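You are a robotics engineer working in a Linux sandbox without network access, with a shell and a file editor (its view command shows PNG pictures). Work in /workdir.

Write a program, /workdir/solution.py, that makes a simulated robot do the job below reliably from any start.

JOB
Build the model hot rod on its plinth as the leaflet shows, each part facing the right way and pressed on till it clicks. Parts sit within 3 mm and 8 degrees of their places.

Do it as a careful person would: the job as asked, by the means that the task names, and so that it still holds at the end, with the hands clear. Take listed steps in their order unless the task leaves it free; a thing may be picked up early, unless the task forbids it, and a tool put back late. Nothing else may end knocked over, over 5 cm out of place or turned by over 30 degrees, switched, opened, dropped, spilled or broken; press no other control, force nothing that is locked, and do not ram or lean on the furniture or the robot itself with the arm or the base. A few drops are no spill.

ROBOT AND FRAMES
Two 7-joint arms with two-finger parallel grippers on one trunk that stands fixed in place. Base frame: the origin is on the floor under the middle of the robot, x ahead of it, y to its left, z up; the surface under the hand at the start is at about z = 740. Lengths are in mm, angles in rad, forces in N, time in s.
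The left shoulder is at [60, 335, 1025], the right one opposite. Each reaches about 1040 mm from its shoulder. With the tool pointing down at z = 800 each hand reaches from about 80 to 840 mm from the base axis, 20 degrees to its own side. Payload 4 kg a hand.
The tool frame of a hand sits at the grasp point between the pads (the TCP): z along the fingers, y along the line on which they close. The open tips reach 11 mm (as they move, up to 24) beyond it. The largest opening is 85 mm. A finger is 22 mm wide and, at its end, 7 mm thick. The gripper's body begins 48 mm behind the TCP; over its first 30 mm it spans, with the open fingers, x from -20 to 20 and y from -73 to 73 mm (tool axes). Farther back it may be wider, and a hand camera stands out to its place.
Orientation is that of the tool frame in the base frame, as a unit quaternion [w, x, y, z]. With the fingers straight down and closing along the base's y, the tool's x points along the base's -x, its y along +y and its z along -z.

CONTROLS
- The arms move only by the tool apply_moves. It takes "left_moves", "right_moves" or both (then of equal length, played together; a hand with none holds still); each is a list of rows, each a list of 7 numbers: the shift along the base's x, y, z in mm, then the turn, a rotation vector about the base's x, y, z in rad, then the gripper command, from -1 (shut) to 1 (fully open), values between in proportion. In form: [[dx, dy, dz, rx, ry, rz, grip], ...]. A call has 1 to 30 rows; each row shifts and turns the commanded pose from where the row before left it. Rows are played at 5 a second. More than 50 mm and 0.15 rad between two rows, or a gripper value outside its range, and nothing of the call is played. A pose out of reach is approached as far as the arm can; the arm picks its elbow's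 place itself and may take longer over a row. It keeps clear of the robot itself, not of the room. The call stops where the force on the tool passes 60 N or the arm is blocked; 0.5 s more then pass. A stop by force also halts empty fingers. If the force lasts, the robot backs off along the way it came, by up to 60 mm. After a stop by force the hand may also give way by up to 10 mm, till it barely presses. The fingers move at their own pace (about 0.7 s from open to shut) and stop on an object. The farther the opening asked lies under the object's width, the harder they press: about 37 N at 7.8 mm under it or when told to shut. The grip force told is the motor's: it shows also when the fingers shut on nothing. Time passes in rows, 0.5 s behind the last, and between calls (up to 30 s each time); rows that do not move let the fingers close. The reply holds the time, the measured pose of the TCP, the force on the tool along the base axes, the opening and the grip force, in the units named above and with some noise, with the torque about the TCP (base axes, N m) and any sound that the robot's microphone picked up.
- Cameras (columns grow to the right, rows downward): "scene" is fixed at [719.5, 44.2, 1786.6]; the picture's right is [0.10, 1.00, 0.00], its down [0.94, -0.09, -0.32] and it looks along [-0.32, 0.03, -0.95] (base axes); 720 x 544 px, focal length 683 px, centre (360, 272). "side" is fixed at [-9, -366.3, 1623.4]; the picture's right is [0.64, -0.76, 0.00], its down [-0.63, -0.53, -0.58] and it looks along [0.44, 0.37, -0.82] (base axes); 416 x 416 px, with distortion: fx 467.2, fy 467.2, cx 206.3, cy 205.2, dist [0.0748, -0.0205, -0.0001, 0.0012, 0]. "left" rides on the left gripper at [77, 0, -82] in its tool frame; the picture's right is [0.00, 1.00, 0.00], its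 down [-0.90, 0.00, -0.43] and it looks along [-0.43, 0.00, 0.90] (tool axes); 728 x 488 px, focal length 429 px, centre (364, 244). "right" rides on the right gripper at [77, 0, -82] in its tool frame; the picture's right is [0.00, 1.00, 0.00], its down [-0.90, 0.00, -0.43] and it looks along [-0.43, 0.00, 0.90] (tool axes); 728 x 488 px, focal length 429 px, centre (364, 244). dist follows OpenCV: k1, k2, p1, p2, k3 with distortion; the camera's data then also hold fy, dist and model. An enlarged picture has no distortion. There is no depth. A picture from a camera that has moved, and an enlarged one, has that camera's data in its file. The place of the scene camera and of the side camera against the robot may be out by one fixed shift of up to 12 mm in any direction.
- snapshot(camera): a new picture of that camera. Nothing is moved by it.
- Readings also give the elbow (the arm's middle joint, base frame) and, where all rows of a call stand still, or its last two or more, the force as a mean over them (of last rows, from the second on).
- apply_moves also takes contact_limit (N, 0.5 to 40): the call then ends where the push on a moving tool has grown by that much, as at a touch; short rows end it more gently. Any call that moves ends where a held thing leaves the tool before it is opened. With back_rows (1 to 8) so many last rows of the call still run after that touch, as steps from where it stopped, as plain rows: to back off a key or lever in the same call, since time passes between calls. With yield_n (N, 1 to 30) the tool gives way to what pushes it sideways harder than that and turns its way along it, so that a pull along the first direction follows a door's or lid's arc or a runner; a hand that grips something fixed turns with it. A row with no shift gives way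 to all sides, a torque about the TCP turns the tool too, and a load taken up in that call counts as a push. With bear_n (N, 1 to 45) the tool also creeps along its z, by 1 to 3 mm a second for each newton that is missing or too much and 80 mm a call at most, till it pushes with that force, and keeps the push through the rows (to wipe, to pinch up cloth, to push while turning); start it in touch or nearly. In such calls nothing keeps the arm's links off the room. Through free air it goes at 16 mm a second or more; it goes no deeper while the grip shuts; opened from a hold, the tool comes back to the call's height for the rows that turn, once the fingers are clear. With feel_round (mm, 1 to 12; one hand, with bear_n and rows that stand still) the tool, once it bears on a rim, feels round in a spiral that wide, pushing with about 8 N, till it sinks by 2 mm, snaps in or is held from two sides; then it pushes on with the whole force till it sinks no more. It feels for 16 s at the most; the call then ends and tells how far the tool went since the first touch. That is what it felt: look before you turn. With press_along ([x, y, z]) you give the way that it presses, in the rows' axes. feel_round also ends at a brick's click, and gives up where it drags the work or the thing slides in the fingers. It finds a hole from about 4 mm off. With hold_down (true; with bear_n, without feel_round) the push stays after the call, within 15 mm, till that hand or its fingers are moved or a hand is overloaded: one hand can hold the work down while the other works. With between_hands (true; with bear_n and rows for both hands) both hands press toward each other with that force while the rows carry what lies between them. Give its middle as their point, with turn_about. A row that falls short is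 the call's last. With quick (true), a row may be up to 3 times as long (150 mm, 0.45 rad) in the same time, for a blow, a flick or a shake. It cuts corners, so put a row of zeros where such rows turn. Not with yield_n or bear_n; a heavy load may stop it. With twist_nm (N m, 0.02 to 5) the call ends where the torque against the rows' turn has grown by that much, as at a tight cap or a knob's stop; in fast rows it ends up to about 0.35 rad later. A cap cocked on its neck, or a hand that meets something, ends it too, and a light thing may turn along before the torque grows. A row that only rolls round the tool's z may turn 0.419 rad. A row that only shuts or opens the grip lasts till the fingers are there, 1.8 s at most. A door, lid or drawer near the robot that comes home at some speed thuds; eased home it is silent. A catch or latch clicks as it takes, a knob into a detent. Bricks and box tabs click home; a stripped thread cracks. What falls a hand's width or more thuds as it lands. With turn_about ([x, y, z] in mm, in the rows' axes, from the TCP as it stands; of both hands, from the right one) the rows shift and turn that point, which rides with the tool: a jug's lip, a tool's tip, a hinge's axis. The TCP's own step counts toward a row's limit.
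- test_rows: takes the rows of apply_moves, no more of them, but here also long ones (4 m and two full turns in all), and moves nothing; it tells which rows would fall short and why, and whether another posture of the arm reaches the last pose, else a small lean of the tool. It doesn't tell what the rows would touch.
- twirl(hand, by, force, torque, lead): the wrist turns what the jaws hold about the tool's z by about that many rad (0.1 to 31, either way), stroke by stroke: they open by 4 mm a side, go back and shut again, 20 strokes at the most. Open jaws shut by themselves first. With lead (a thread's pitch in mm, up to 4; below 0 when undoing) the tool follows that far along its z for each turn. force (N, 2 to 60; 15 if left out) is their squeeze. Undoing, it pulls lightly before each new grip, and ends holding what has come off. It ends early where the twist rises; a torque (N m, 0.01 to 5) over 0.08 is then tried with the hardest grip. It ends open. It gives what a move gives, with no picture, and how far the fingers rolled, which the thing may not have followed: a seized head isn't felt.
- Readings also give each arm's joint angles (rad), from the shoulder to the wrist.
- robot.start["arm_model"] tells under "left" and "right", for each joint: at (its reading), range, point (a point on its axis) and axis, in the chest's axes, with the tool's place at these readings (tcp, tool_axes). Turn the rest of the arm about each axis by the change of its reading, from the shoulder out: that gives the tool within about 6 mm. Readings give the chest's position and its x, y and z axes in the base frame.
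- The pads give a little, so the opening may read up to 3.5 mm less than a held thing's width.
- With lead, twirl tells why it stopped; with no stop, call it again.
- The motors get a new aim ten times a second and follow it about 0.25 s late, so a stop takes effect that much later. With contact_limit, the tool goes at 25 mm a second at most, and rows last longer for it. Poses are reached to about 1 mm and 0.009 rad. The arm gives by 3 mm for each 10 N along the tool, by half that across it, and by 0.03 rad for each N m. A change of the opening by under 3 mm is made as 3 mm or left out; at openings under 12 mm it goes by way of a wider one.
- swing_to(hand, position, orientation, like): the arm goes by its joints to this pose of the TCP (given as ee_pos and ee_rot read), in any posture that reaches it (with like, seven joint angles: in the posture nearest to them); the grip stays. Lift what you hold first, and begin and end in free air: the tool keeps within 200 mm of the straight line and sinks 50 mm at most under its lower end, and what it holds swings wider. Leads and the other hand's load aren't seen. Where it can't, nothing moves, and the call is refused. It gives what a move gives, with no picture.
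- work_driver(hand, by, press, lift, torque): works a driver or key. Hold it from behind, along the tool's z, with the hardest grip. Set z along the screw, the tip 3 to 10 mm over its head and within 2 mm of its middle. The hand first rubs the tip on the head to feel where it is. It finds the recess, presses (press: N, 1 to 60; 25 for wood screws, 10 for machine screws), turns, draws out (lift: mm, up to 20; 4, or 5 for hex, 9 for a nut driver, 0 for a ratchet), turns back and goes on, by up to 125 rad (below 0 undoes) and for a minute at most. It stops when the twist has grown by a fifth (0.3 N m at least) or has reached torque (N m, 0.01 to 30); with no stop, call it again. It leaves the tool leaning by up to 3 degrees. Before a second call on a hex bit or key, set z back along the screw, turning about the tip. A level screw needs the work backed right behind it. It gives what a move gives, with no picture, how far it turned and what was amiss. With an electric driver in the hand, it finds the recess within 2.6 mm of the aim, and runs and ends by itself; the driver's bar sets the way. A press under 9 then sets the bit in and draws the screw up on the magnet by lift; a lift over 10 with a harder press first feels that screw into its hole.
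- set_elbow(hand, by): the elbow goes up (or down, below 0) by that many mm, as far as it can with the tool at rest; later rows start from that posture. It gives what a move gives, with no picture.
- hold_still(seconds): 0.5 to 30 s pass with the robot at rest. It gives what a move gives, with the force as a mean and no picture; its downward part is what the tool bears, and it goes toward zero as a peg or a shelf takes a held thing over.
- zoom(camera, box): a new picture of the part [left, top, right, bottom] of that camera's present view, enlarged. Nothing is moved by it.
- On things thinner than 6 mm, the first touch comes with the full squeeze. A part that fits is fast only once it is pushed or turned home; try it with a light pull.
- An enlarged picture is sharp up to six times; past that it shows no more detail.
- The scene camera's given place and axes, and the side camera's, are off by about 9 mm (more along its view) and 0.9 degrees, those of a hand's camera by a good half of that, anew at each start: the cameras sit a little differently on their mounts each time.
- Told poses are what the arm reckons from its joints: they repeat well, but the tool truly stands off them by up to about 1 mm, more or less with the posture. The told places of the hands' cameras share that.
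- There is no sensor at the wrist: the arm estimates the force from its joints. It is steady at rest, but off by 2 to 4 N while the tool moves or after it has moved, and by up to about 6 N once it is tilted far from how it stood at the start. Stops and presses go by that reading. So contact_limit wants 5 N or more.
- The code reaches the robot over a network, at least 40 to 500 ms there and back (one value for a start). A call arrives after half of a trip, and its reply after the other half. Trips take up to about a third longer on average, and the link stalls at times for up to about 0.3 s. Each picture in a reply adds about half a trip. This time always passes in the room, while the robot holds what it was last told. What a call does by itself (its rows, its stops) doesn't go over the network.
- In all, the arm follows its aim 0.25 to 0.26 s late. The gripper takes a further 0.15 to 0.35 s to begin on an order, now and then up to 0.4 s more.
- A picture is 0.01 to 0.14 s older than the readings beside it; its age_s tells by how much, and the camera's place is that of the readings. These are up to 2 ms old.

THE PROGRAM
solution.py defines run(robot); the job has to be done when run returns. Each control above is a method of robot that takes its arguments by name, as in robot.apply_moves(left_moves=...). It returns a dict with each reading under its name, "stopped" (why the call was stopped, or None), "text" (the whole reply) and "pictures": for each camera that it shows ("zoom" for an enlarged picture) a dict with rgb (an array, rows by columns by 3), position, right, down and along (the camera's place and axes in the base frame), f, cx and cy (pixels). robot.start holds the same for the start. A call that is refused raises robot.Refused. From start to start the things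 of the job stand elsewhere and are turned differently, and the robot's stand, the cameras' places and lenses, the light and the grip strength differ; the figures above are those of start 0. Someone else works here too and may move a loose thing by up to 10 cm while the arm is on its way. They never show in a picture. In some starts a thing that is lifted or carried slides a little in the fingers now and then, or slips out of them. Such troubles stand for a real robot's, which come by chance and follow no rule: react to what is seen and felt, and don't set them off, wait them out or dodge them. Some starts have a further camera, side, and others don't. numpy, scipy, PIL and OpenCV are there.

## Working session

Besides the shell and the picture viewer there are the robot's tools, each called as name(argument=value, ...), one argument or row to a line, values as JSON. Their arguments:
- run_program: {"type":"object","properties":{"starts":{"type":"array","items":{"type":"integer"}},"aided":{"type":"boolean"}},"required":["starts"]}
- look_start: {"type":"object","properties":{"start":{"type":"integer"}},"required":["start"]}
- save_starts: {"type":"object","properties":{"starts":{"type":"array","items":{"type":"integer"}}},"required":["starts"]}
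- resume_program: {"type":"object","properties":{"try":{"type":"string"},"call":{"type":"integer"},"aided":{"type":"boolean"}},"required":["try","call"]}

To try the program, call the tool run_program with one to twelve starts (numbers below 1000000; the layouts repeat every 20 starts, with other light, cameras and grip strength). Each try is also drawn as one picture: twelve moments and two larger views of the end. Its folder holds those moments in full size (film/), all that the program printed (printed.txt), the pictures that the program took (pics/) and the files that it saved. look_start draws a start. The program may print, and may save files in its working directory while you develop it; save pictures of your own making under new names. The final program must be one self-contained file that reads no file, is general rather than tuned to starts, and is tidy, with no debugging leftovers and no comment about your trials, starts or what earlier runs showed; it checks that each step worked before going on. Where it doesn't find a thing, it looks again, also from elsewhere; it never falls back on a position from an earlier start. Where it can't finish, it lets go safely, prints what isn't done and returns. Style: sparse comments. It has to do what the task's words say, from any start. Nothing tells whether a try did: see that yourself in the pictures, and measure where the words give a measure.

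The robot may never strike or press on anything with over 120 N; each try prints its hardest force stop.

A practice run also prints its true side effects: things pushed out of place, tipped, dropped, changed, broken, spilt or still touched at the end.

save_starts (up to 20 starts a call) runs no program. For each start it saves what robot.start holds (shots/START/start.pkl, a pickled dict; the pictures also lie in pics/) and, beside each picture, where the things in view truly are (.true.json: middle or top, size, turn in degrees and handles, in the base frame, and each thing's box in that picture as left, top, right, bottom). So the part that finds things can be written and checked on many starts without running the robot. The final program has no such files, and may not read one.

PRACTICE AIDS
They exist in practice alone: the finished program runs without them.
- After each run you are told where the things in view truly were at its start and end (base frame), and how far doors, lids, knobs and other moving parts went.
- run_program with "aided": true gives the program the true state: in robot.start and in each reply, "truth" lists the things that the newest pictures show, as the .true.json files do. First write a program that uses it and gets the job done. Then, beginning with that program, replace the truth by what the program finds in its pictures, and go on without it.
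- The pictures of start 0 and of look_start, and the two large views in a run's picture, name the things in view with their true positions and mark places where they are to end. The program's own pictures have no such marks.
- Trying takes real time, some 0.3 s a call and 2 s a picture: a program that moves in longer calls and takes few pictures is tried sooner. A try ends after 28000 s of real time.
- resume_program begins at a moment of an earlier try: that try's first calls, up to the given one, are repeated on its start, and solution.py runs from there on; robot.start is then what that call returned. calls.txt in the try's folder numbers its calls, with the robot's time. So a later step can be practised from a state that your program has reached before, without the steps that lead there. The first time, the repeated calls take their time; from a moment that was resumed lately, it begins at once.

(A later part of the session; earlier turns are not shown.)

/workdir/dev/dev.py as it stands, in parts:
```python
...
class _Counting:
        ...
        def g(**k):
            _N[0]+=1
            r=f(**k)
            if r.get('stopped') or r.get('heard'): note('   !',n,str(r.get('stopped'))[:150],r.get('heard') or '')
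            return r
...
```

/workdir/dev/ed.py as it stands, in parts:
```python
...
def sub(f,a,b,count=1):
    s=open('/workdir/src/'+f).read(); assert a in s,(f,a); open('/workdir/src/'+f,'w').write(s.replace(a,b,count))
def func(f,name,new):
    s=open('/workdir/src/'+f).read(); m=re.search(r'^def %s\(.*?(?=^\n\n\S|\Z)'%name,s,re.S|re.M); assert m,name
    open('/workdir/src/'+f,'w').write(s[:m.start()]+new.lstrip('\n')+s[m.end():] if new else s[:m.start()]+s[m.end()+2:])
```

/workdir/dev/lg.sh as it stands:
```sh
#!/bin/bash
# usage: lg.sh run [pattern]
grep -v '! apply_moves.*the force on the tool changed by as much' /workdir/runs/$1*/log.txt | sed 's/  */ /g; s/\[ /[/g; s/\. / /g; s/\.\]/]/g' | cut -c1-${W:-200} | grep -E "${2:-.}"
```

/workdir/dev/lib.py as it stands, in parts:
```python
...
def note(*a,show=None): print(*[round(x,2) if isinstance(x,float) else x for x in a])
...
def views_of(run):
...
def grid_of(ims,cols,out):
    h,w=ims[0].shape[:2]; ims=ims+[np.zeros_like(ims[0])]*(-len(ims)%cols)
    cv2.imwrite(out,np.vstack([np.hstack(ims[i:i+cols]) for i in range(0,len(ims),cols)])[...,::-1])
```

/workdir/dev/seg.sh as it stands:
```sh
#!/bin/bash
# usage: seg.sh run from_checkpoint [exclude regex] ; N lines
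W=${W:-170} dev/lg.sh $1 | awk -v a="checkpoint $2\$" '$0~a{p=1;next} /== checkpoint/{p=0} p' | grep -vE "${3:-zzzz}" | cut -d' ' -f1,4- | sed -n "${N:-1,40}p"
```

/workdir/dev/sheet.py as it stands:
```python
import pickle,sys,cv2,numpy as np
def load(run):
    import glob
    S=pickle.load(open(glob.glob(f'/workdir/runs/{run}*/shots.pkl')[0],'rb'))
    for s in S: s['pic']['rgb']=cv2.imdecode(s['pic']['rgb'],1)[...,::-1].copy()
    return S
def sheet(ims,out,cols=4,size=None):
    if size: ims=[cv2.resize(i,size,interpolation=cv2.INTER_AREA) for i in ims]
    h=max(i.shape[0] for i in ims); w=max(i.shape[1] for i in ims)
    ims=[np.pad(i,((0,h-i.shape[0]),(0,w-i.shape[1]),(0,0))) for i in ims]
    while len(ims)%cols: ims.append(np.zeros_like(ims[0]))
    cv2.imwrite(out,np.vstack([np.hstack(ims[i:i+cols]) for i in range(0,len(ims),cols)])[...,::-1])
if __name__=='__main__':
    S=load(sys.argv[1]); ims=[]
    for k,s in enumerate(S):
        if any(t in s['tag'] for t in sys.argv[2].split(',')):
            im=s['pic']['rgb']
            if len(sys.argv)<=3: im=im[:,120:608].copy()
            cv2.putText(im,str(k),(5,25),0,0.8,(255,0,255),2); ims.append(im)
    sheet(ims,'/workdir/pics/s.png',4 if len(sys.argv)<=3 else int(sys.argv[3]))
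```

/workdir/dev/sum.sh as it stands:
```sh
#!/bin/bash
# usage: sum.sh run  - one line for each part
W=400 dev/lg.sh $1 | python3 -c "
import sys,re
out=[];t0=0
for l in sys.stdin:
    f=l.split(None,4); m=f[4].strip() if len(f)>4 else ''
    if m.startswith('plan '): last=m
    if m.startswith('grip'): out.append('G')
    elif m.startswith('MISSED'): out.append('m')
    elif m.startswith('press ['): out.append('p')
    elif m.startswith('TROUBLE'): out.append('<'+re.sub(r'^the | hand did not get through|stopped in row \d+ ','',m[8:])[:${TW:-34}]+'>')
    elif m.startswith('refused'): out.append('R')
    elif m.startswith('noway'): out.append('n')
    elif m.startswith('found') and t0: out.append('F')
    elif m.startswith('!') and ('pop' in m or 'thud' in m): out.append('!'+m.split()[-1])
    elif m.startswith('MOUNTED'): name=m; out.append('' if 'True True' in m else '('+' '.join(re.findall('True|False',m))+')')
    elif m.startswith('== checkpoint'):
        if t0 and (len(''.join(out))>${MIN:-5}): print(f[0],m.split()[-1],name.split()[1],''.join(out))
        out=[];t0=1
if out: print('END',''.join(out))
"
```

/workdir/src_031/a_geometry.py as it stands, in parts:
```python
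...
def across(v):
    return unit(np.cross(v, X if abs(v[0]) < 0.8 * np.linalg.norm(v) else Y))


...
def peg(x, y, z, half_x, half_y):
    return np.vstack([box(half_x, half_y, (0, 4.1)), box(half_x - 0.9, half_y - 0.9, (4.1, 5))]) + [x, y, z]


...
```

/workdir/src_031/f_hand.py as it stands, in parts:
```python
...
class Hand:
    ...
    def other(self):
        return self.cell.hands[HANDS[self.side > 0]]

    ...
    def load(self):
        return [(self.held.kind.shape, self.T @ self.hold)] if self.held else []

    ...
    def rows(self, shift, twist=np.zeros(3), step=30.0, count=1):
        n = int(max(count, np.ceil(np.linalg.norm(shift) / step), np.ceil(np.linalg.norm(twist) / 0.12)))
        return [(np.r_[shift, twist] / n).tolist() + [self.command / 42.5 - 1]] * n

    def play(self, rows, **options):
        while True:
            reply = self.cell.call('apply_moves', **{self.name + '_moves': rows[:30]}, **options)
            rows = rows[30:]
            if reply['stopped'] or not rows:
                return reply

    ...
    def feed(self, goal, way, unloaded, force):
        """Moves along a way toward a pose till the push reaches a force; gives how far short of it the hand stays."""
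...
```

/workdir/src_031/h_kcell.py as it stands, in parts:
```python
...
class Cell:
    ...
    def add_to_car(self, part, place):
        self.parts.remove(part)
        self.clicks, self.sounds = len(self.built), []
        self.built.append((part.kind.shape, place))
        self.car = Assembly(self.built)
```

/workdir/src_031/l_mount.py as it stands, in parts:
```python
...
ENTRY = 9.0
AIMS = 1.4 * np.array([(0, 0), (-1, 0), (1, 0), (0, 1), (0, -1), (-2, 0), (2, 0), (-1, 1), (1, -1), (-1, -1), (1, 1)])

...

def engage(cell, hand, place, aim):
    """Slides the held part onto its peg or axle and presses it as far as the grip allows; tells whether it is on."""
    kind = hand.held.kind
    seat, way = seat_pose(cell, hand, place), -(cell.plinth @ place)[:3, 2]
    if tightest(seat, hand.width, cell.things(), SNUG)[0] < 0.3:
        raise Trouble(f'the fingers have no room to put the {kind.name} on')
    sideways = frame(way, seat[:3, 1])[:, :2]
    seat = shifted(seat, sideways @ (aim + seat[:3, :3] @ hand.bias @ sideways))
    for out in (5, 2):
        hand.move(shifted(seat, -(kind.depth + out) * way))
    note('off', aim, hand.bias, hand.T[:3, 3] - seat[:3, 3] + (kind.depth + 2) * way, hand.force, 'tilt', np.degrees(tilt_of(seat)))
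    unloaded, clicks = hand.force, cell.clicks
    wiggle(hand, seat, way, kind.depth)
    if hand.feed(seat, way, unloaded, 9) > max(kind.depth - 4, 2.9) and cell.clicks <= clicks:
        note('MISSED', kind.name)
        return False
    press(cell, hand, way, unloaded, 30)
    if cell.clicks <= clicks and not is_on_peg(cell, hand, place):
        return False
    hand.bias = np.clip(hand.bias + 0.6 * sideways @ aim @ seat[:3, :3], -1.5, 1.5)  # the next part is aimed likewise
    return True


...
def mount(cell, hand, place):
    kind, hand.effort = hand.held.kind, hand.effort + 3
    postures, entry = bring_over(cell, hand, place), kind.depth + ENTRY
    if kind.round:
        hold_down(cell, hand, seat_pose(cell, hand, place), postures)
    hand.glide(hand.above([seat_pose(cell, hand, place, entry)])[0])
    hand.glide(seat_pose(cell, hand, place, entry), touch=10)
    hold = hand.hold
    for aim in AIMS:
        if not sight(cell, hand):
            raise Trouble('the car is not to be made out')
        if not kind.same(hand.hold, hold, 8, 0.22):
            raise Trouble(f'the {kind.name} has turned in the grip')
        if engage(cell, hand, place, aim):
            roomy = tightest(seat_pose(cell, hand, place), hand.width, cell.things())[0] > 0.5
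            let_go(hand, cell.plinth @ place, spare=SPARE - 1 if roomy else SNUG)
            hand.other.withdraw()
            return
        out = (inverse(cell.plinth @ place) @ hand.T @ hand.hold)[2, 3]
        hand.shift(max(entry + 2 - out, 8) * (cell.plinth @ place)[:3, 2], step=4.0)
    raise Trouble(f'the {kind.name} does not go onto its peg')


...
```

```bash
cd /workdir; cat > /tmp/e1.py <<'E'
exec(open('/workdir/dev/ed.py').read())
func('l_mount.py','wiggle','''
def wiggle(hand, way, advance):
    """Goes along the way in a small spiral, so that the socket finds the peg."""
    t, u = np.linspace(0, 1, 31)[:, None], across(way)
    circles = np.cos(6 * np.pi * t) * u + np.sin(6 * np.pi * t) * np.cross(way, u)
    path = advance * t * way + 2.1 * np.minimum(0.35 + t, 12 * np.minimum(t, 1 - t)).clip(0, 1) * circles
    hand.play([hand.rows(step)[0] for step in np.diff(path, axis=0)])
''')
sub('l_mount.py','''    wiggle(hand, seat, way, kind.depth)
    if hand.feed(seat, way, unloaded, 9) > max(kind.depth - 4, 2.9) and cell.clicks <= clicks:
        note('MISSED', kind.name)
        return False
''','''    for advance, entered in ((5.0, 2.9), (0.0, 3.5)):
        wiggle(hand, way, advance)
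        stops.append(hand.feed(seat, way, unloaded, 8))
        if stops[-1] < max(entered, kind.depth - 4, max(stops) - 2.3) or cell.clicks > clicks:
            break
    else:
        note('MISSED', kind.name)
        return False
''')
sub('l_mount.py','def engage(cell, hand, place, aim):\n    """Slides the held part onto its peg or axle and presses it as far as the grip allows; tells whether it is on."""',
 'def engage(cell, hand, place, aim, stops):\n    """Slides the held part onto its peg or axle and presses it as far as the grip allows; tells whether it is on.\n\n    stops gathers how far short of its place the part has stuck."""')
sub('l_mount.py','    hold = hand.hold\n','    hold, stops = hand.hold, []\n')
sub('l_mount.py','engage(cell, hand, place, aim):\n            roomy','engage(cell, hand, place, aim, stops):\n            roomy')
sub('l_mount.py','AIMS = 1.4 * np.array([(0, 0), (-1, 0), (1, 0), (0, 1), (0, -1), (-2, 0), (2, 0), (-1, 1), (1, -1), (-1, -1), (1, 1)])',
 'AIMS = 1.6 * np.array([(0, 0), (-1, 0), (1, 0), (0, 1), (0, -1), (-2, 0), (2, 0)])')
sub('h_kcell.py','''        self.parts.remove(part)
''','''        self.parts.remove(part)
        if all(other.kind is not part.kind for other in self.parts):
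            vars(part.kind).pop('grasps', None)
''')
E
python3 /tmp/e1.py; cat > /tmp/t30.py <<'E'
exec(open('/workdir/dev/lib.py').read())
get,R,F=views_of('031_start39')
print(len(R),[(k,r['hand'][0],r['pic']['rgb'].size//1000) for k,r in enumerate(R)][:30])
ks=[k for k,r in enumerate(R) if r['hand']=='left']
ims=[cv2.resize(get(k).rgb,(640,429)) for k in [ks[1],ks[4],ks[7],ks[8]]]
grid_of(ims,2,'/workdir/pics/t.png')
E
python3 /tmp/t30.py
```

```text
132 [(0, 'l', 89), (1, 'r', 118), (2, 'l', 102), (3, 'l', 83), (4, 'r', 127), (5, 'r', 115), (6, 'r', 409), (7, 'r', 384), (8, 'r', 394), (9, 'r', 392), (10, 'l', 257), (11, 'l', 214), (12, 'l', 239), (13, 'l', 235), (14, 'l', 244), (15, 'l', 253), (16, 'l', 245), (17, 'l', 217), (18, 'r', 394), (19, 'r', 425), (20, 'r', 421), (21, 'r', 407), (22, 'l', 250), (23, 'l', 250), (24, 'l', 252), (25, 'l', 219), (26, 'r', 423), (27, 'r', 451), (28, 'r', 409), (29, 'r', 431)]
```

View /workdir/pics/t.png

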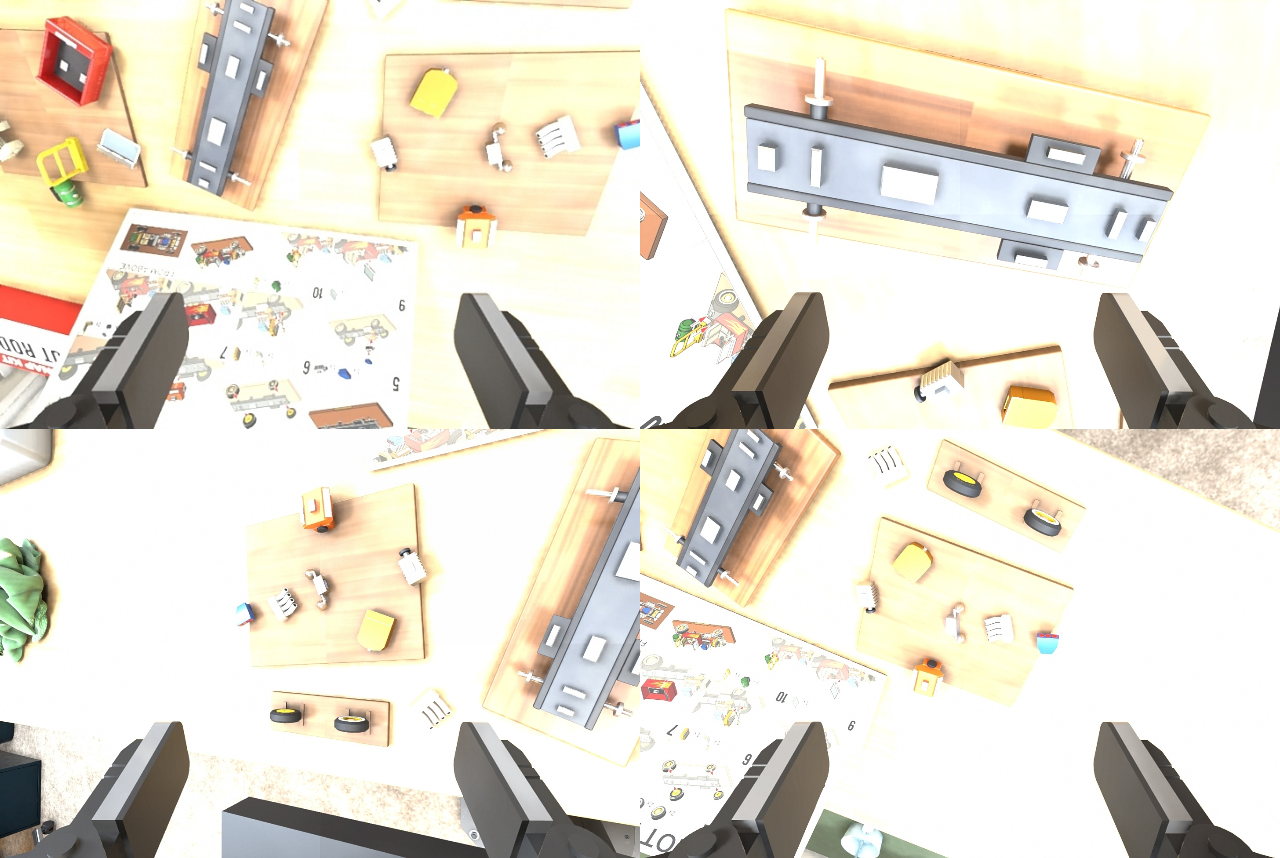

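```bash
cd /workdir; ls runs/031_start39 | head -20; W=150 dev/lg.sh 031_start39 | cut -d' ' -f1,4- | head -42; cat > /tmp/t31.py <<'E'
import glob,pickle,numpy as np
out=[]
for f in glob.glob('/workdir/shots/*/start.pkl'):
    S=pickle.load(open(f,'rb'))
    for h in ('left','right'):
        im=S['pictures'][h]['rgb'][:300]; out.append(((im[...,0]>=250).mean(),np.median(im[...,0]),f.split('/')[3]+h[0]))
out.sort(reverse=True); print(len(out),[(round(a,2),b,c) for a,b,c in out[:12]]); print(sorted((b,c) for a,b,c in out)[:6])
E
python3 /tmp/t31.py
```

```text
fits.pkl
log.txt
pics
printed.txt
solution.py
state_m0.pkl
views.pkl
14 v6 rough 0.53 0.34
66 v14 board 0.48 [482.3 291.2 739.9][-0 -0 3]
90 v18 board 0.42 [482.5 291.2 739.7][0 -0 3]
90 v18 board 0.48 [315.1 290.2 740.5][0 0 -2]
90 v18 found narrow wheel [307.5 246 768.2][-125 8 -125]
90 v18 found narrow wheel [322.5 335.7 768.1][-5 -90 3]
90 v18 board 0.43 [475.2 -272.3 740.6][-0 -0 -0]
115 v22 board 0.45 [475 -272.8 740.8][-0 -0 -0]
115 v22 board 0.60 [308.1 -223.6 740.6][0 -0 7]
115 v22 found body [406.3 -191 748.9][-0 -0 -33]
115 v22 found tank [592.5 -298.6 753 ][-54 72 82]
115 v22 found roll bar [530.4 -243 748.8][-0 0 90]
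115 v22 found wide wheel [302.5 -269.4 773.2][-126 -13 -127]
115 v22 found wide wheel [313.6 -177.6 773.2][10 -89 1]
115 v22 found seat [532.4 -340.8 759.8][83 -41 -40]
115 v22 found seat [501.7 -355.3 759.8][71 -66 -66]
115 v22 found windscreen [528.6 -180.3 754.8][-23 -97 -20]
115 v22 found steering column [386.2 -403.5 750.3][17 74 68]
115 v22 == checkpoint m0
174 v30 car 0.49 (0.49 0.46 0.43) [0.23 -0.37 -0.12] [0.08 -0 0.01]
273 v46 car 0.47 (0.47 0.44 0.42) [0.65 0.51 -1.01] [-0.13 -0.08 0.08]
380 v62 car 0.55 (0.55) [-0.7 -1.09 1.41] [-0.03 0.19 0.05]
513 v82 refused [-1.04 -0.69 -1.23 1.77 -0.17 1.21 -0.12] [-1.1 -0.78 -1.39 1.75 -0.19 1.2 -0.21]
518 v82 refused [-0.71 -0.71 -1.31 1.85 0.21 1.18 -0.41] [-1.1 -0.78 -1.39 1.75 -0.19 1.2 -0.21]
522 v82 refused [-0.88 -0.72 -1.31 1.82 0.03 1.17 -0.36] [-1.1 -0.78 -1.39 1.75 -0.19 1.2 -0.21]
525 v82 refused [-0.89 -0.73 -1.32 1.82 0.08 1.21 -0.39] [-1.1 -0.78 -1.39 1.75 -0.19 1.2 -0.21]
584 v90 car 0.49 (0.49 0.46 0.43) [-0.13 0.57 -0.23] [0.15 -0.09 -0.11]
584 v90 found exhaust [343.6 169.2 747.9][-47 -109 92]
590 v92 examine exhaust 0.64 (0.86 0.01) (358 358 356 327 327)
650 v100 car 0.50 (0.50) [0.07 0.09 0.15] [0.02 -0.01 -0.02]
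650 v100 found exhaust [343.8 169.3 748.1][-47 -109 92]
749 v116 car 0.48 (0.48 0.45 0.42) [0.62 0.46 -1.26] [-0.19 -0.06 0.03]
856 v132 car 0.56 (0.56) [-0.75 -0.95 1.2 ] [0.1 0.13 0.02]
120 [(np.float64(0.81), np.float64(255.0), '39l'), (np.float64(0.11), np.float64(191.0), '105r'), (np.float64(0.08), np.float64(169.0), '107l'), (np.float64(0.07), np.float64(183.0), '102l'), (np.float64(0.05), np.float64(171.0), '15r'), (np.float64(0.05), np.float64(179.0), '103l'), (np.float64(0.04), np.float64(158.0), '18l'), (np.float64(0.03), np.float64(181.0), '13l'), (np.float64(0.02), np.float64(177.0), '122l'), (np.float64(0.02), np.float64(153.0), '126r'), (np.float64(0.02), np.float64(152.0), '2l'), (np.float64(0.01), np.float64(146.0), '125l')]
[(np.float64(103.0), '106r'), (np.float64(103.0), '133l'), (np.float64(104.0), '19l'), (np.float64(105.0), '112l'), (np.float64(107.0), '6r'), (np.float64(109.0), '135l')]
```

save_starts(
  starts=[200,201,202,203,204,205,206,207,208,209,210,211,212,213,214,215,216,217,218,219],
)

```text
shots/200: start.pkl, pics/000_scene.true.json, pics/000_right.true.json, pics/000_left.true.json, pics/000_side.true.json
shots/201: start.pkl, pics/000_scene.true.json, pics/000_right.true.json, pics/000_left.true.json, pics/000_side.true.json
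shots/202: start.pkl, pics/000_scene.true.json, pics/000_right.true.json, pics/000_left.true.json, pics/000_side.true.json
shots/203: start.pkl, pics/000_scene.true.json, pics/000_right.true.json, pics/000_left.true.json, pics/000_side.true.json
shots/204: start.pkl, pics/000_scene.true.json, pics/000_right.true.json, pics/000_left.true.json, pics/000_side.true.json
shots/205: start.pkl, pics/000_scene.true.json, pics/000_right.true.json, pics/000_left.true.json, pics/000_side.true.json
shots/206: start.pkl, pics/000_scene.true.json, pics/000_right.true.json, pics/000_left.true.json, pics/000_side.true.json
shots/207: start.pkl, pics/000_scene.true.json, pics/000_right.true.json, pics/000_left.true.json, pics/000_side.true.json
shots/208: start.pkl, pics/000_scene.true.json, pics/000_right.true.json, pics/000_left.true.json, pics/000_side.true.json
shots/209: start.pkl, pics/000_scene.true.json, pics/000_right.true.json, pics/000_left.true.json, pics/000_side.true.json
shots/210: start.pkl, pics/000_scene.true.json, pics/000_right.true.json, pics/000_left.true.json, pics/000_side.true.json
shots/211: start.pkl, pics/000_scene.true.json, pics/000_right.true.json, pics/000_left.true.json, pics/000_side.true.json
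shots/212: start.pkl, pics/000_scene.true.json, pics/000_right.true.json, pics/000_left.true.json, pics/000_side.true.json
shots/213: start.pkl, pics/000_scene.true.json, pics/000_right.true.json, pics/000_left.true.json, pics/000_side.true.json
shots/214: start.pkl, pics/000_scene.true.json, pics/000_right.true.json, pics/000_left.true.json, pics/000_side.true.json
shots/215: start.pkl, pics/000_scene.true.json, pics/000_right.true.json, pics/000_left.true.json, pics/000_side.true.json
shots/216: start.pkl, pics/000_scene.true.json, pics/000_right.true.json, pics/000_left.true.json, pics/000_side.true.json
shots/217: start.pkl, pics/000_scene.true.json, pics/000_right.true.json, pics/000_left.true.json, pics/000_side.true.json
shots/218: start.pkl, pics/000_scene.true.json, pics/000_right.true.json, pics/000_left.true.json, pics/000_side.true.json
shots/219: start.pkl, pics/000_scene.true.json, pics/000_right.true.json, pics/000_left.true.json, pics/000_side.true.json
```

save_starts(
  starts=[220,221,222,223,224,225,226,227,228,229,230,231,232,233,234,235,236,237,238,239],
)

```text
shots/220: start.pkl, pics/000_scene.true.json, pics/000_right.true.json, pics/000_left.true.json, pics/000_side.true.json
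shots/221: start.pkl, pics/000_scene.true.json, pics/000_right.true.json, pics/000_left.true.json, pics/000_side.true.json
shots/222: start.pkl, pics/000_scene.true.json, pics/000_right.true.json, pics/000_left.true.json, pics/000_side.true.json
shots/223: start.pkl, pics/000_scene.true.json, pics/000_right.true.json, pics/000_left.true.json, pics/000_side.true.json
shots/224: start.pkl, pics/000_scene.true.json, pics/000_right.true.json, pics/000_left.true.json, pics/000_side.true.json
shots/225: start.pkl, pics/000_scene.true.json, pics/000_right.true.json, pics/000_left.true.json, pics/000_side.true.json
shots/226: start.pkl, pics/000_scene.true.json, pics/000_right.true.json, pics/000_left.true.json, pics/000_side.true.json
shots/227: start.pkl, pics/000_scene.true.json, pics/000_right.true.json, pics/000_left.true.json, pics/000_side.true.json
shots/228: start.pkl, pics/000_scene.true.json, pics/000_right.true.json, pics/000_left.true.json, pics/000_side.true.json
shots/229: start.pkl, pics/000_scene.true.json, pics/000_right.true.json, pics/000_left.true.json, pics/000_side.true.json
shots/230: start.pkl, pics/000_scene.true.json, pics/000_right.true.json, pics/000_left.true.json, pics/000_side.true.json
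shots/231: start.pkl, pics/000_scene.true.json, pics/000_right.true.json, pics/000_left.true.json, pics/000_side.true.json
shots/232: start.pkl, pics/000_scene.true.json, pics/000_right.true.json, pics/000_left.true.json, pics/000_side.true.json
shots/233: start.pkl, pics/000_scene.true.json, pics/000_right.true.json, pics/000_left.true.json, pics/000_side.true.json
shots/234: start.pkl, pics/000_scene.true.json, pics/000_right.true.json, pics/000_left.true.json, pics/000_side.true.json
shots/235: start.pkl, pics/000_scene.true.json, pics/000_right.true.json, pics/000_left.true.json, pics/000_side.true.json
shots/236: start.pkl, pics/000_scene.true.json, pics/000_right.true.json, pics/000_left.true.json, pics/000_side.true.json
shots/237: start.pkl, pics/000_scene.true.json, pics/000_right.true.json, pics/000_left.true.json, pics/000_side.true.json
shots/238: start.pkl, pics/000_scene.true.json, pics/000_right.true.json, pics/000_left.true.json, pics/000_side.true.json
shots/239: start.pkl, pics/000_scene.true.json, pics/000_right.true.json, pics/000_left.true.json, pics/000_side.true.json
```

save_starts(
  starts=[240,241,242,243,244,245,246,247,248,249,250,251,252,253,254,255,256,257,258,259],
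)

```text
shots/240: start.pkl, pics/000_scene.true.json, pics/000_right.true.json, pics/000_left.true.json, pics/000_side.true.json
shots/241: start.pkl, pics/000_scene.true.json, pics/000_right.true.json, pics/000_left.true.json, pics/000_side.true.json
shots/242: start.pkl, pics/000_scene.true.json, pics/000_right.true.json, pics/000_left.true.json, pics/000_side.true.json
shots/243: start.pkl, pics/000_scene.true.json, pics/000_right.true.json, pics/000_left.true.json, pics/000_side.true.json
shots/244: start.pkl, pics/000_scene.true.json, pics/000_right.true.json, pics/000_left.true.json, pics/000_side.true.json
shots/245: start.pkl, pics/000_scene.true.json, pics/000_right.true.json, pics/000_left.true.json, pics/000_side.true.json
shots/246: start.pkl, pics/000_scene.true.json, pics/000_right.true.json, pics/000_left.true.json, pics/000_side.true.json
shots/247: start.pkl, pics/000_scene.true.json, pics/000_right.true.json, pics/000_left.true.json, pics/000_side.true.json
shots/248: start.pkl, pics/000_scene.true.json, pics/000_right.true.json, pics/000_left.true.json, pics/000_side.true.json
shots/249: start.pkl, pics/000_scene.true.json, pics/000_right.true.json, pics/000_left.true.json, pics/000_side.true.json
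shots/250: start.pkl, pics/000_scene.true.json, pics/000_right.true.json, pics/000_left.true.json, pics/000_side.true.json
shots/251: start.pkl, pics/000_scene.true.json, pics/000_right.true.json, pics/000_left.true.json, pics/000_side.true.json
shots/252: start.pkl, pics/000_scene.true.json, pics/000_right.true.json, pics/000_left.true.json, pics/000_side.true.json
shots/253: start.pkl, pics/000_scene.true.json, pics/000_right.true.json, pics/000_left.true.json, pics/000_side.true.json
shots/254: start.pkl, pics/000_scene.true.json, pics/000_right.true.json, pics/000_left.true.json, pics/000_side.true.json
shots/255: start.pkl, pics/000_scene.true.json, pics/000_right.true.json, pics/000_left.true.json, pics/000_side.true.json
shots/256: start.pkl, pics/000_scene.true.json, pics/000_right.true.json, pics/000_left.true.json, pics/000_side.true.json
shots/257: start.pkl, pics/000_scene.true.json, pics/000_right.true.json, pics/000_left.true.json, pics/000_side.true.json
shots/258: start.pkl, pics/000_scene.true.json, pics/000_right.true.json, pics/000_left.true.json, pics/000_side.true.json
shots/259: start.pkl, pics/000_scene.true.json, pics/000_right.true.json, pics/000_left.true.json, pics/000_side.true.json
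```

```bash
cd /workdir; cat > /tmp/t31.py <<'E'
import glob,pickle,numpy as np,cv2
for cams in (('left','right'),('scene','side')):
    out=[]
    for f in glob.glob('/workdir/shots/*/start.pkl'):
        S=pickle.load(open(f,'rb'))
        for h in cams:
            if h not in S['pictures']: continue
            im=S['pictures'][h]['rgb'][:300]; g=np.float32(im).mean(2)
            m=np.median(im.reshape(-1,3),0)
            sharp=np.percentile(abs(cv2.Laplacian(cv2.GaussianBlur(g,(0,0),0.7),-1)),99)/g.mean()
            noise=np.median(abs(g-cv2.GaussianBlur(g,(0,0),1.0)))/g.mean()
            out.append((round(float((im[...,0]>=250).mean()),2),int(m[0]),round(float(sharp),3),round(float(noise),4),round(float(m[0]/m[2]),2),f.split('/')[3]+h[:2]))
    print(cams,len(out))
    for i,n in enumerate(('clip','med','sharp','noise','cast')):
        s=sorted(out,key=lambda o:o[i]); print(n,'lo',[(o[i],o[-1]) for o in s[:4]],'mid',s[len(s)//2][i],'hi',[(o[i],o[-1]) for o in s[-6:]])
E
python3 /tmp/t31.py; df -h /workdir | tail -1
```

```text
('left', 'right') 240
clip lo [(0.0, '219le'), (0.0, '219ri'), (0.0, '3le'), (0.0, '3ri')] mid 0.0 hi [(0.11, '105ri'), (0.11, '247le'), (0.13, '226le'), (0.23, '247ri'), (0.24, '217le'), (0.81, '39le')]
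med lo [(91, '258le'), (103, '106ri'), (103, '200le'), (103, '133le')] mid 140 hi [(191, '238le'), (191, '105ri'), (192, '102ri'), (216, '217le'), (227, '247ri'), (255, '39le')]
sharp lo [(0.116, '246ri'), (0.129, '101ri'), (0.13, '127le'), (0.136, '207ri')] mid 0.253 hi [(0.481, '220le'), (0.484, '204le'), (0.492, '6le'), (0.505, '10le'), (0.528, '124le'), (0.643, '244le')]
noise lo [(0.0017, '39le'), (0.0031, '228le'), (0.0032, '248ri'), (0.0032, '221le')] mid 0.0067 hi [(0.0135, '224le'), (0.0138, '249ri'), (0.0139, '134ri'), (0.0141, '204le'), (0.0143, '230ri'), (0.0157, '39ri')]
cast lo [(1.15, '112le'), (1.18, '39le'), (1.27, '207le'), (1.3, '127le')] mid 1.56 hi [(1.87, '9ri'), (1.88, '15ri'), (1.89, '7ri'), (1.91, '236ri'), (1.94, '251ri'), (1.94, '215ri')]
('scene', 'side') 240
clip lo [(0.0, '219sc'), (0.0, '219si'), (0.0, '3sc'), (0.0, '3si')] mid 0.0 hi [(0.13, '102sc'), (0.13, '105si'), (0.13, '7sc'), (0.14, '202sc'), (0.17, '16sc'), (0.17, '247sc')]
med lo [(59, '19sc'), (69, '257sc'), (70, '208sc'), (73, '119si')] mid 133 hi [(188, '127sc'), (189, '202sc'), (190, '1si'), (199, '217sc'), (200, '108sc'), (204, '16sc')]
sharp lo [(0.29, '107si'), (0.31, '254si'), (0.314, '0si'), (0.315, '2si')] mid 0.458 hi [(0.748, '6sc'), (0.759, '7sc'), (0.772, '257sc'), (0.784, '116sc'), (0.822, '17sc'), (0.918, '208sc')]
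noise lo [(0.0053, '227sc'), (0.0055, '127sc'), (0.0059, '10sc'), (0.0059, '1sc')] mid 0.0113 hi [(0.0191, '15si'), (0.0196, '130si'), (0.0203, '2sc'), (0.0213, '235sc'), (0.0213, '218si'), (0.0231, '257sc')]
cast lo [(0.91, '19sc'), (0.91, '208sc'), (0.94, '225sc'), (1.0, '101sc')] mid 1.32 hi [(1.61, '244sc'), (1.61, '111sc'), (1.63, '204sc'), (1.65, '258sc'), (1.66, '247sc'), (1.89, '202sc')]
/dev/vda        252G   12G   70G  14% /
```

```bash
cd /workdir; cat > /tmp/t32.py <<'E'
exec(open('/workdir/dev/lib.py').read())
ims=[]
for s,h in ((217,'left'),(247,'right'),(246,'right'),(244,'left'),(258,'left'),(112,'left')):
    im=cv2.resize(pickle.load(open(f'/workdir/shots/{s}/start.pkl','rb'))['pictures'][h]['rgb'],(480,322),interpolation=cv2.INTER_AREA); cv2.putText(im,f'{s}{h[0]}',(4,16),0,0.6,(255,0,255),2); ims.append(im)
grid_of(ims,3,'/workdir/pics/t.png')
E
python3 /tmp/t32.py
```

```text
(no output)
```

View /workdir/pics/t.png

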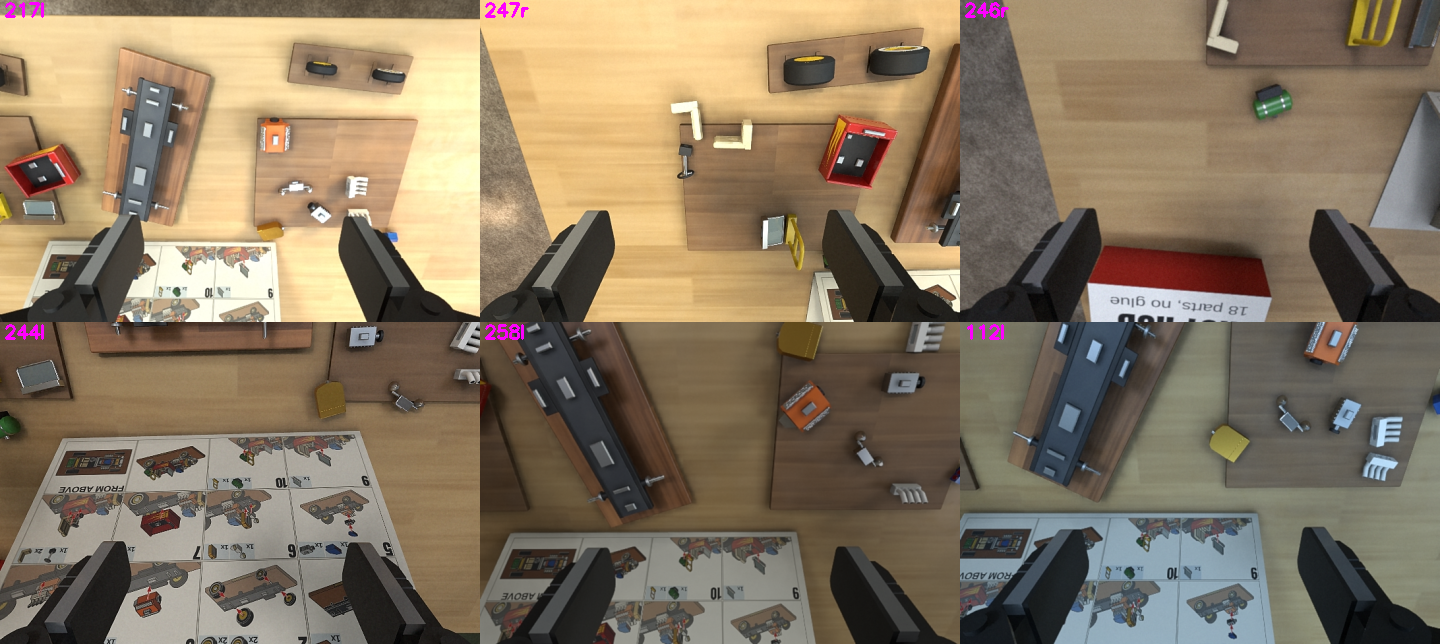

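```bash
cd /workdir; for s in 38 26 27 28 29 31 24 35; do echo "-- $s"; TW=40 dev/sum.sh 031_start$s | cut -c1-420; done; N=1,48 W=175 dev/seg.sh 031_start38 m15 'car |off |MISSED|carry|fed' | cut -c1-175
```

```text
-- 38
549 m6 exhaust GG<exhaust is not in the grip><exhaust is not where it was>FGmmmmp
1546 m16 windscreen G<windscreen is not in the grip>G<windscreen is not where it was>FG<windscreen is not in the grip><right: out of reach><right: (right hand): the force on the to><right: (right hand): the force on the to><right: (right hand): the force on the to><right: (right hand): the force on the to><right: (right hand): the force on the to><right: (right hand): the force on the to><right: (right hand): the for
1670 m17 tank GGmmmp
1847 m18 roll G!thud<right: (right hand): the held thing left>FnnnGGmp
-- 26
461 m1 narrow G<left arm was stopped: stopped (left hand>RRRRRRRRRRRRFG<narrow wheel is not in the grip>G<narrow wheel is not in the grip>G<narrow wheel is not in the grip>G<narrow wheel is not in the grip>G<narrow wheel is not in the grip>G<narrow wheel is not in the grip>G<narrow wheel is not in the grip>nGp
768 m2 narrow nnnRRRRRRnG<narrow wheel is not in the grip><narrow wheel is not where it was>RRRRRRRRRRRRRRRRFGRRRR<right arm finds no way>Gp
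1217 m9 air Gmmmmp
-- 27
610 m8 blower G<blower is not in the grip><blower is not where it was>FGp
-- 28
623 m8 blower G<blower is not in the grip><blower is not where it was>FGp
-- 29
657 m9 air GGmmmmp
854 m10 headlamp GG!thud<left arm was stopped: stopped (left hand>FnnnGGp
1381 m17 tank G!thud<right arm was stopped: stopped (right ha>FGp
-- 31
204 m1 narrow G<no clear way for the left arm>Gp
322 m2 narrow nGG<no clear way for the left arm>Gp
-- 24
774 m10 headlamp GGGmpp
-- 35
850 m11 radiator GGmmmp
1197 m16 windscreen Gmmmmp
1328 m18 roll <pictures of the roll bar disagree>Gmp
1106 v185 plan windscreen right 32.23 up [0.99 0 -0.16] tilt 1.76 w 51.40 room 9.57 [0.99 -0 -0.16]
1114 v187 examine windscreen 1.03 (1.53 0.00) (346 346 345 332 317)
1114 v187 plan windscreen right 27.17 up [0.99 0 -0.16] tilt 54.41 w 51.33 room 1.99 [0 0 1]
1122 v189 examine windscreen 1.07 (3.56 0.09) (314 314 303 302 296)
1122 v189 plan windscreen right 23.37 up [0.97 -0.01 -0.25] tilt 59.72 w 51.33 room 3.06 [0 0 1]
1127 v189 grip 0.00 51.33 26.50 [3.6 2.1 4 ]
1128 v189 TROUBLE the windscreen is not in the grip
1132 v189 plan windscreen right 23.48 up [0.97 -0.01 -0.25] tilt 59.72 w 51.33 room 3.06 [0 0 1]
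1139 v191 examine windscreen 1.03 (3.89 0.18) (327 310 309 309 308)
1139 v191 plan windscreen right 32.19 up [0.91 0.08 -0.4 ] tilt 7.67 w 51.40 room 7.75 [0.99 -0 -0.16]
1147 v193 examine windscreen 0.88 (3.40 0.27) (318 318 317 316 286)
1147 v193 plan windscreen right 26.14 up [0.99 -0 -0.16] tilt 54.15 w 51.33 room 3.12 [0 0 1]
1155 v195 examine windscreen 1.08 (2.48 3.13) (314 312 310 310 309)
1155 v195 plan windscreen right 24.60 up [-0.97 0.01 -0.26] tilt 59.87 w 51.33 room 2.98 [0 0 1]
1160 v195 grip 51.50 51.33 36.40 [1.7 0.8 -0.8]
1167 v196 hold [0.54 0.71 0.71 0.76] 1 [-1.05 -0.61 -0.8 ] [0.07 -0.16 -0.12]
1168 v196 ! apply_moves stopped in row 2 (right hand): the held thing left the tool; the commanded pose is now the measured one 
1175 v196 plan windscreen right 5.03 up [0 0 1] tilt 0.00 w 51.33 room 12.00 None
1184 v198 examine windscreen -0.12 (22.45 2.60) (-28 -29 -29 -30 -30)
1184 v198 TROUBLE the windscreen is not where it was
1235 v206 found windscreen [503 -18.4 745.1][84 -42 104]
1241 v208 examine windscreen 0.81 (1.84 0.09) (261 258 253 201 200)
1241 v208 plan windscreen right 30.03 up [0.99 -0.02 0.12] tilt 38.04 w 51.40 room 6.50 [0 0 1]
1249 v210 examine windscreen 0.99 (3.55 0.28) (308 308 307 294 293)
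1249 v210 plan windscreen right 29.97 up [0.99 0 -0.16] tilt 39.28 w 51.40 room 2.47 [0.26 0 0.97]
1254 v210 grip 0.00 51.40 27.20 [-1.7 -2.3 11.5]
1255 v210 TROUBLE the windscreen is not in the grip
1259 v210 plan windscreen right 29.65 up [0.99 0 -0.16] tilt 39.28 w 51.40 room 2.47 [0.26 0 0.97]
1266 v212 examine windscreen 0.99 (21.33 0.15) (291 286 283 278 276)
1266 v212 plan windscreen right 25.12 up [1 -0.01 -0.03] tilt 54.19 w 51.33 room 7.60 [0 0 1]
1270 v212 TROUBLE the right hand did not get through: out of reach
1274 v212 plan windscreen right 25.13 up [1 -0.01 -0.03] tilt 54.19 w 51.33 room 7.60 [0 0 1]
1281 v214 examine windscreen 0.87 (0.98 0.06) (268 262 261 257 246)
1281 v214 plan windscreen right 25.41 up [1 0.01 -0.09] tilt 50.18 w 51.33 room 8.14 [0 0 1]
1285 v214 TROUBLE the right hand did not get through: stopped in row 1 (right hand): the force on the tool changed by as much as was asked; the commanded pose now 
1289 v214 plan windscreen right 25.41 up [1 0.01 -0.09] tilt 50.18 w 51.33 room 8.14 [0 0 1]
1296 v216 examine windscreen 0.84 (5.47 0.07) (281 279 275 265 264)
1296 v216 plan windscreen right 30.03 up [0.99 0 -0.16] tilt 54.23 w 51.33 room 5.33 [0 0 1]
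1298 v216 TROUBLE the right hand did not get through: stopped in row 3 (right hand): the force on the tool changed by as much as was asked; the commanded pose now 
1302 v216 plan windscreen right 30.07 up [0.99 0 -0.16] tilt 54.23 w 51.33 room 5.33 [0 0 1]
1309 v218 examine windscreen 0.77 (1.33 0.01) (259 253 253 251 249)
1309 v218 plan windscreen right 29.87 up [0.99 -0 -0.16] tilt 54.30 w 51.33 room 6.75 [0 0 1]
1313 v218 TROUBLE the right hand did not get through: stopped in row 1 (right hand): the force on the tool changed by as much as was asked; the commanded pose now 
1317 v218 plan windscreen right 29.88 up [0.99 -0 -0.16] tilt 54.30 w 51.33 room 6.75 [0 0 1]
1324 v220 examine windscreen 0.91 (6.85 3.12) (283 278 264 261 261)
1324 v220 plan windscreen right 12.53 up [-0.98 -0.02 0.19] tilt 56.68 w 51.33 room 5.68 None
1328 v220 TROUBLE the right hand did not get through: stopped in row 1 (right hand): the force on the tool changed by as much as was asked; the commanded pose now 
1332 v220 plan windscreen right 12.55 up [-0.98 -0.02 0.19] tilt 56.68 w 51.33 room 5.68 None
```

```bash
cd /workdir; cat dev/sf.py; python3 dev/sf.py 031_start38 'examine windscreen' 250 6 0 12
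```

```text
# show fits: sf.py run regex [size] [cols] [from] [to]
import sys,re; sys.path.insert(0,'/workdir/dev')
from lib import *
get,R,F=views_of(sys.argv[1]); size=int(sys.argv[3]) if len(sys.argv)>3 else 320; cols=int(sys.argv[4]) if len(sys.argv)>4 else 4
a=int(sys.argv[5]) if len(sys.argv)>5 else 0; b=int(sys.argv[6]) if len(sys.argv)>6 else 9999
ims=[]
for tag,ks,name,T,line in F:
    if re.search(sys.argv[2],line+' '+name):
        for k in ks:
            if a<=k<=b:
                v=get(k); sh=KIND[name].shape if name!='car' else car_of(v.rec['built'])
                if name=='car': ims.append(cv2.resize(overlay(v,[(sh,T)],label=f'{k} car'),(size*3//2,size))[:,size//4:size//4+size])
                else: ims.append(overlay(v,[(sh,T)],float(os.environ.get('CROP',1.4)),size,f'{k} {tag} {name}'))
print(len(ims)); grid_of(ims[:40],cols,'/workdir/pics/sf.png')
0Traceback (most recent call last):
  File "/workdir/dev/sf.py", line 14, in <module>
    print(len(ims)); grid_of(ims[:40],cols,'/workdir/pics/sf.png')
                     ~~~~~~~^^^^^^^^^^^^^^^^^^^^^^^^^^^^^^^^^^^^^^
  File "/workdir/dev/lib.py", line 106, in grid_of
    h,w=ims[0].shape[:2]; ims=ims+[np.zeros_like(ims[0])]*(-len(ims)%cols)
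        ~~~^^^
IndexError: list index out of range
```

View /workdir/pics/sf.png

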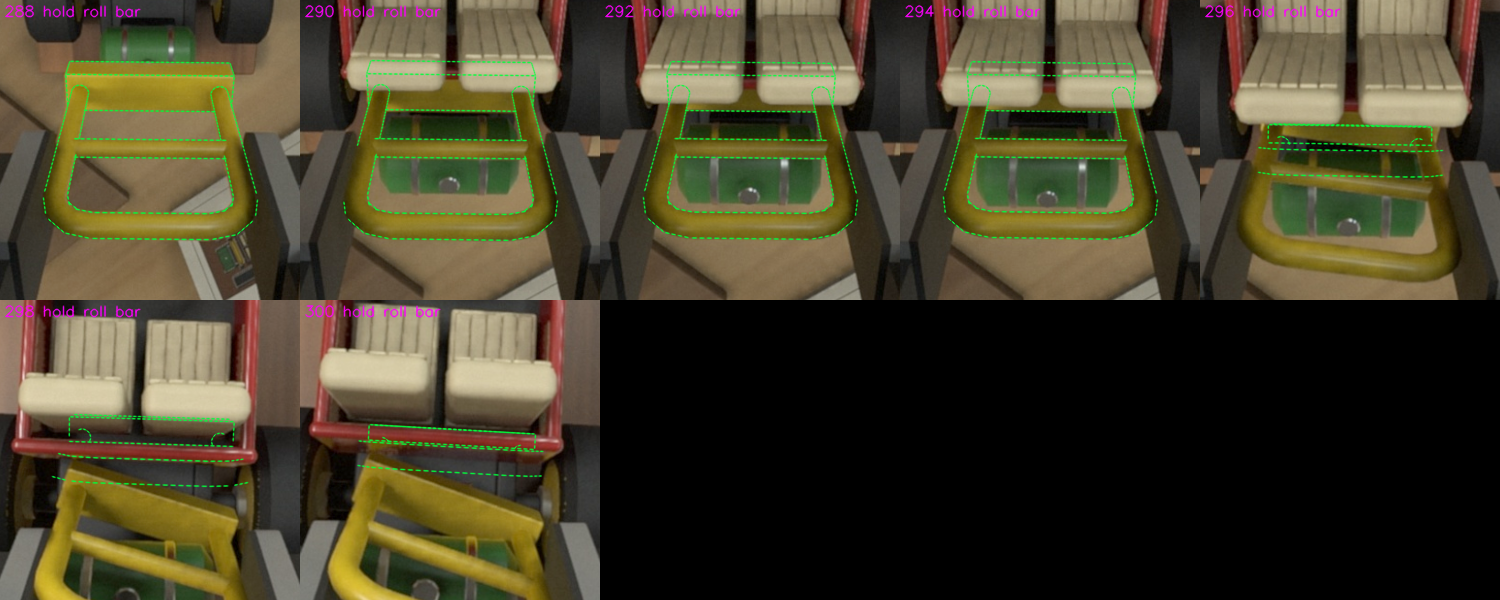

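```bash
cd /workdir; CROP=1.7 python3 dev/sf.py 031_start38 'examine windscreen' 250 6 185 216
```

```text
23
```

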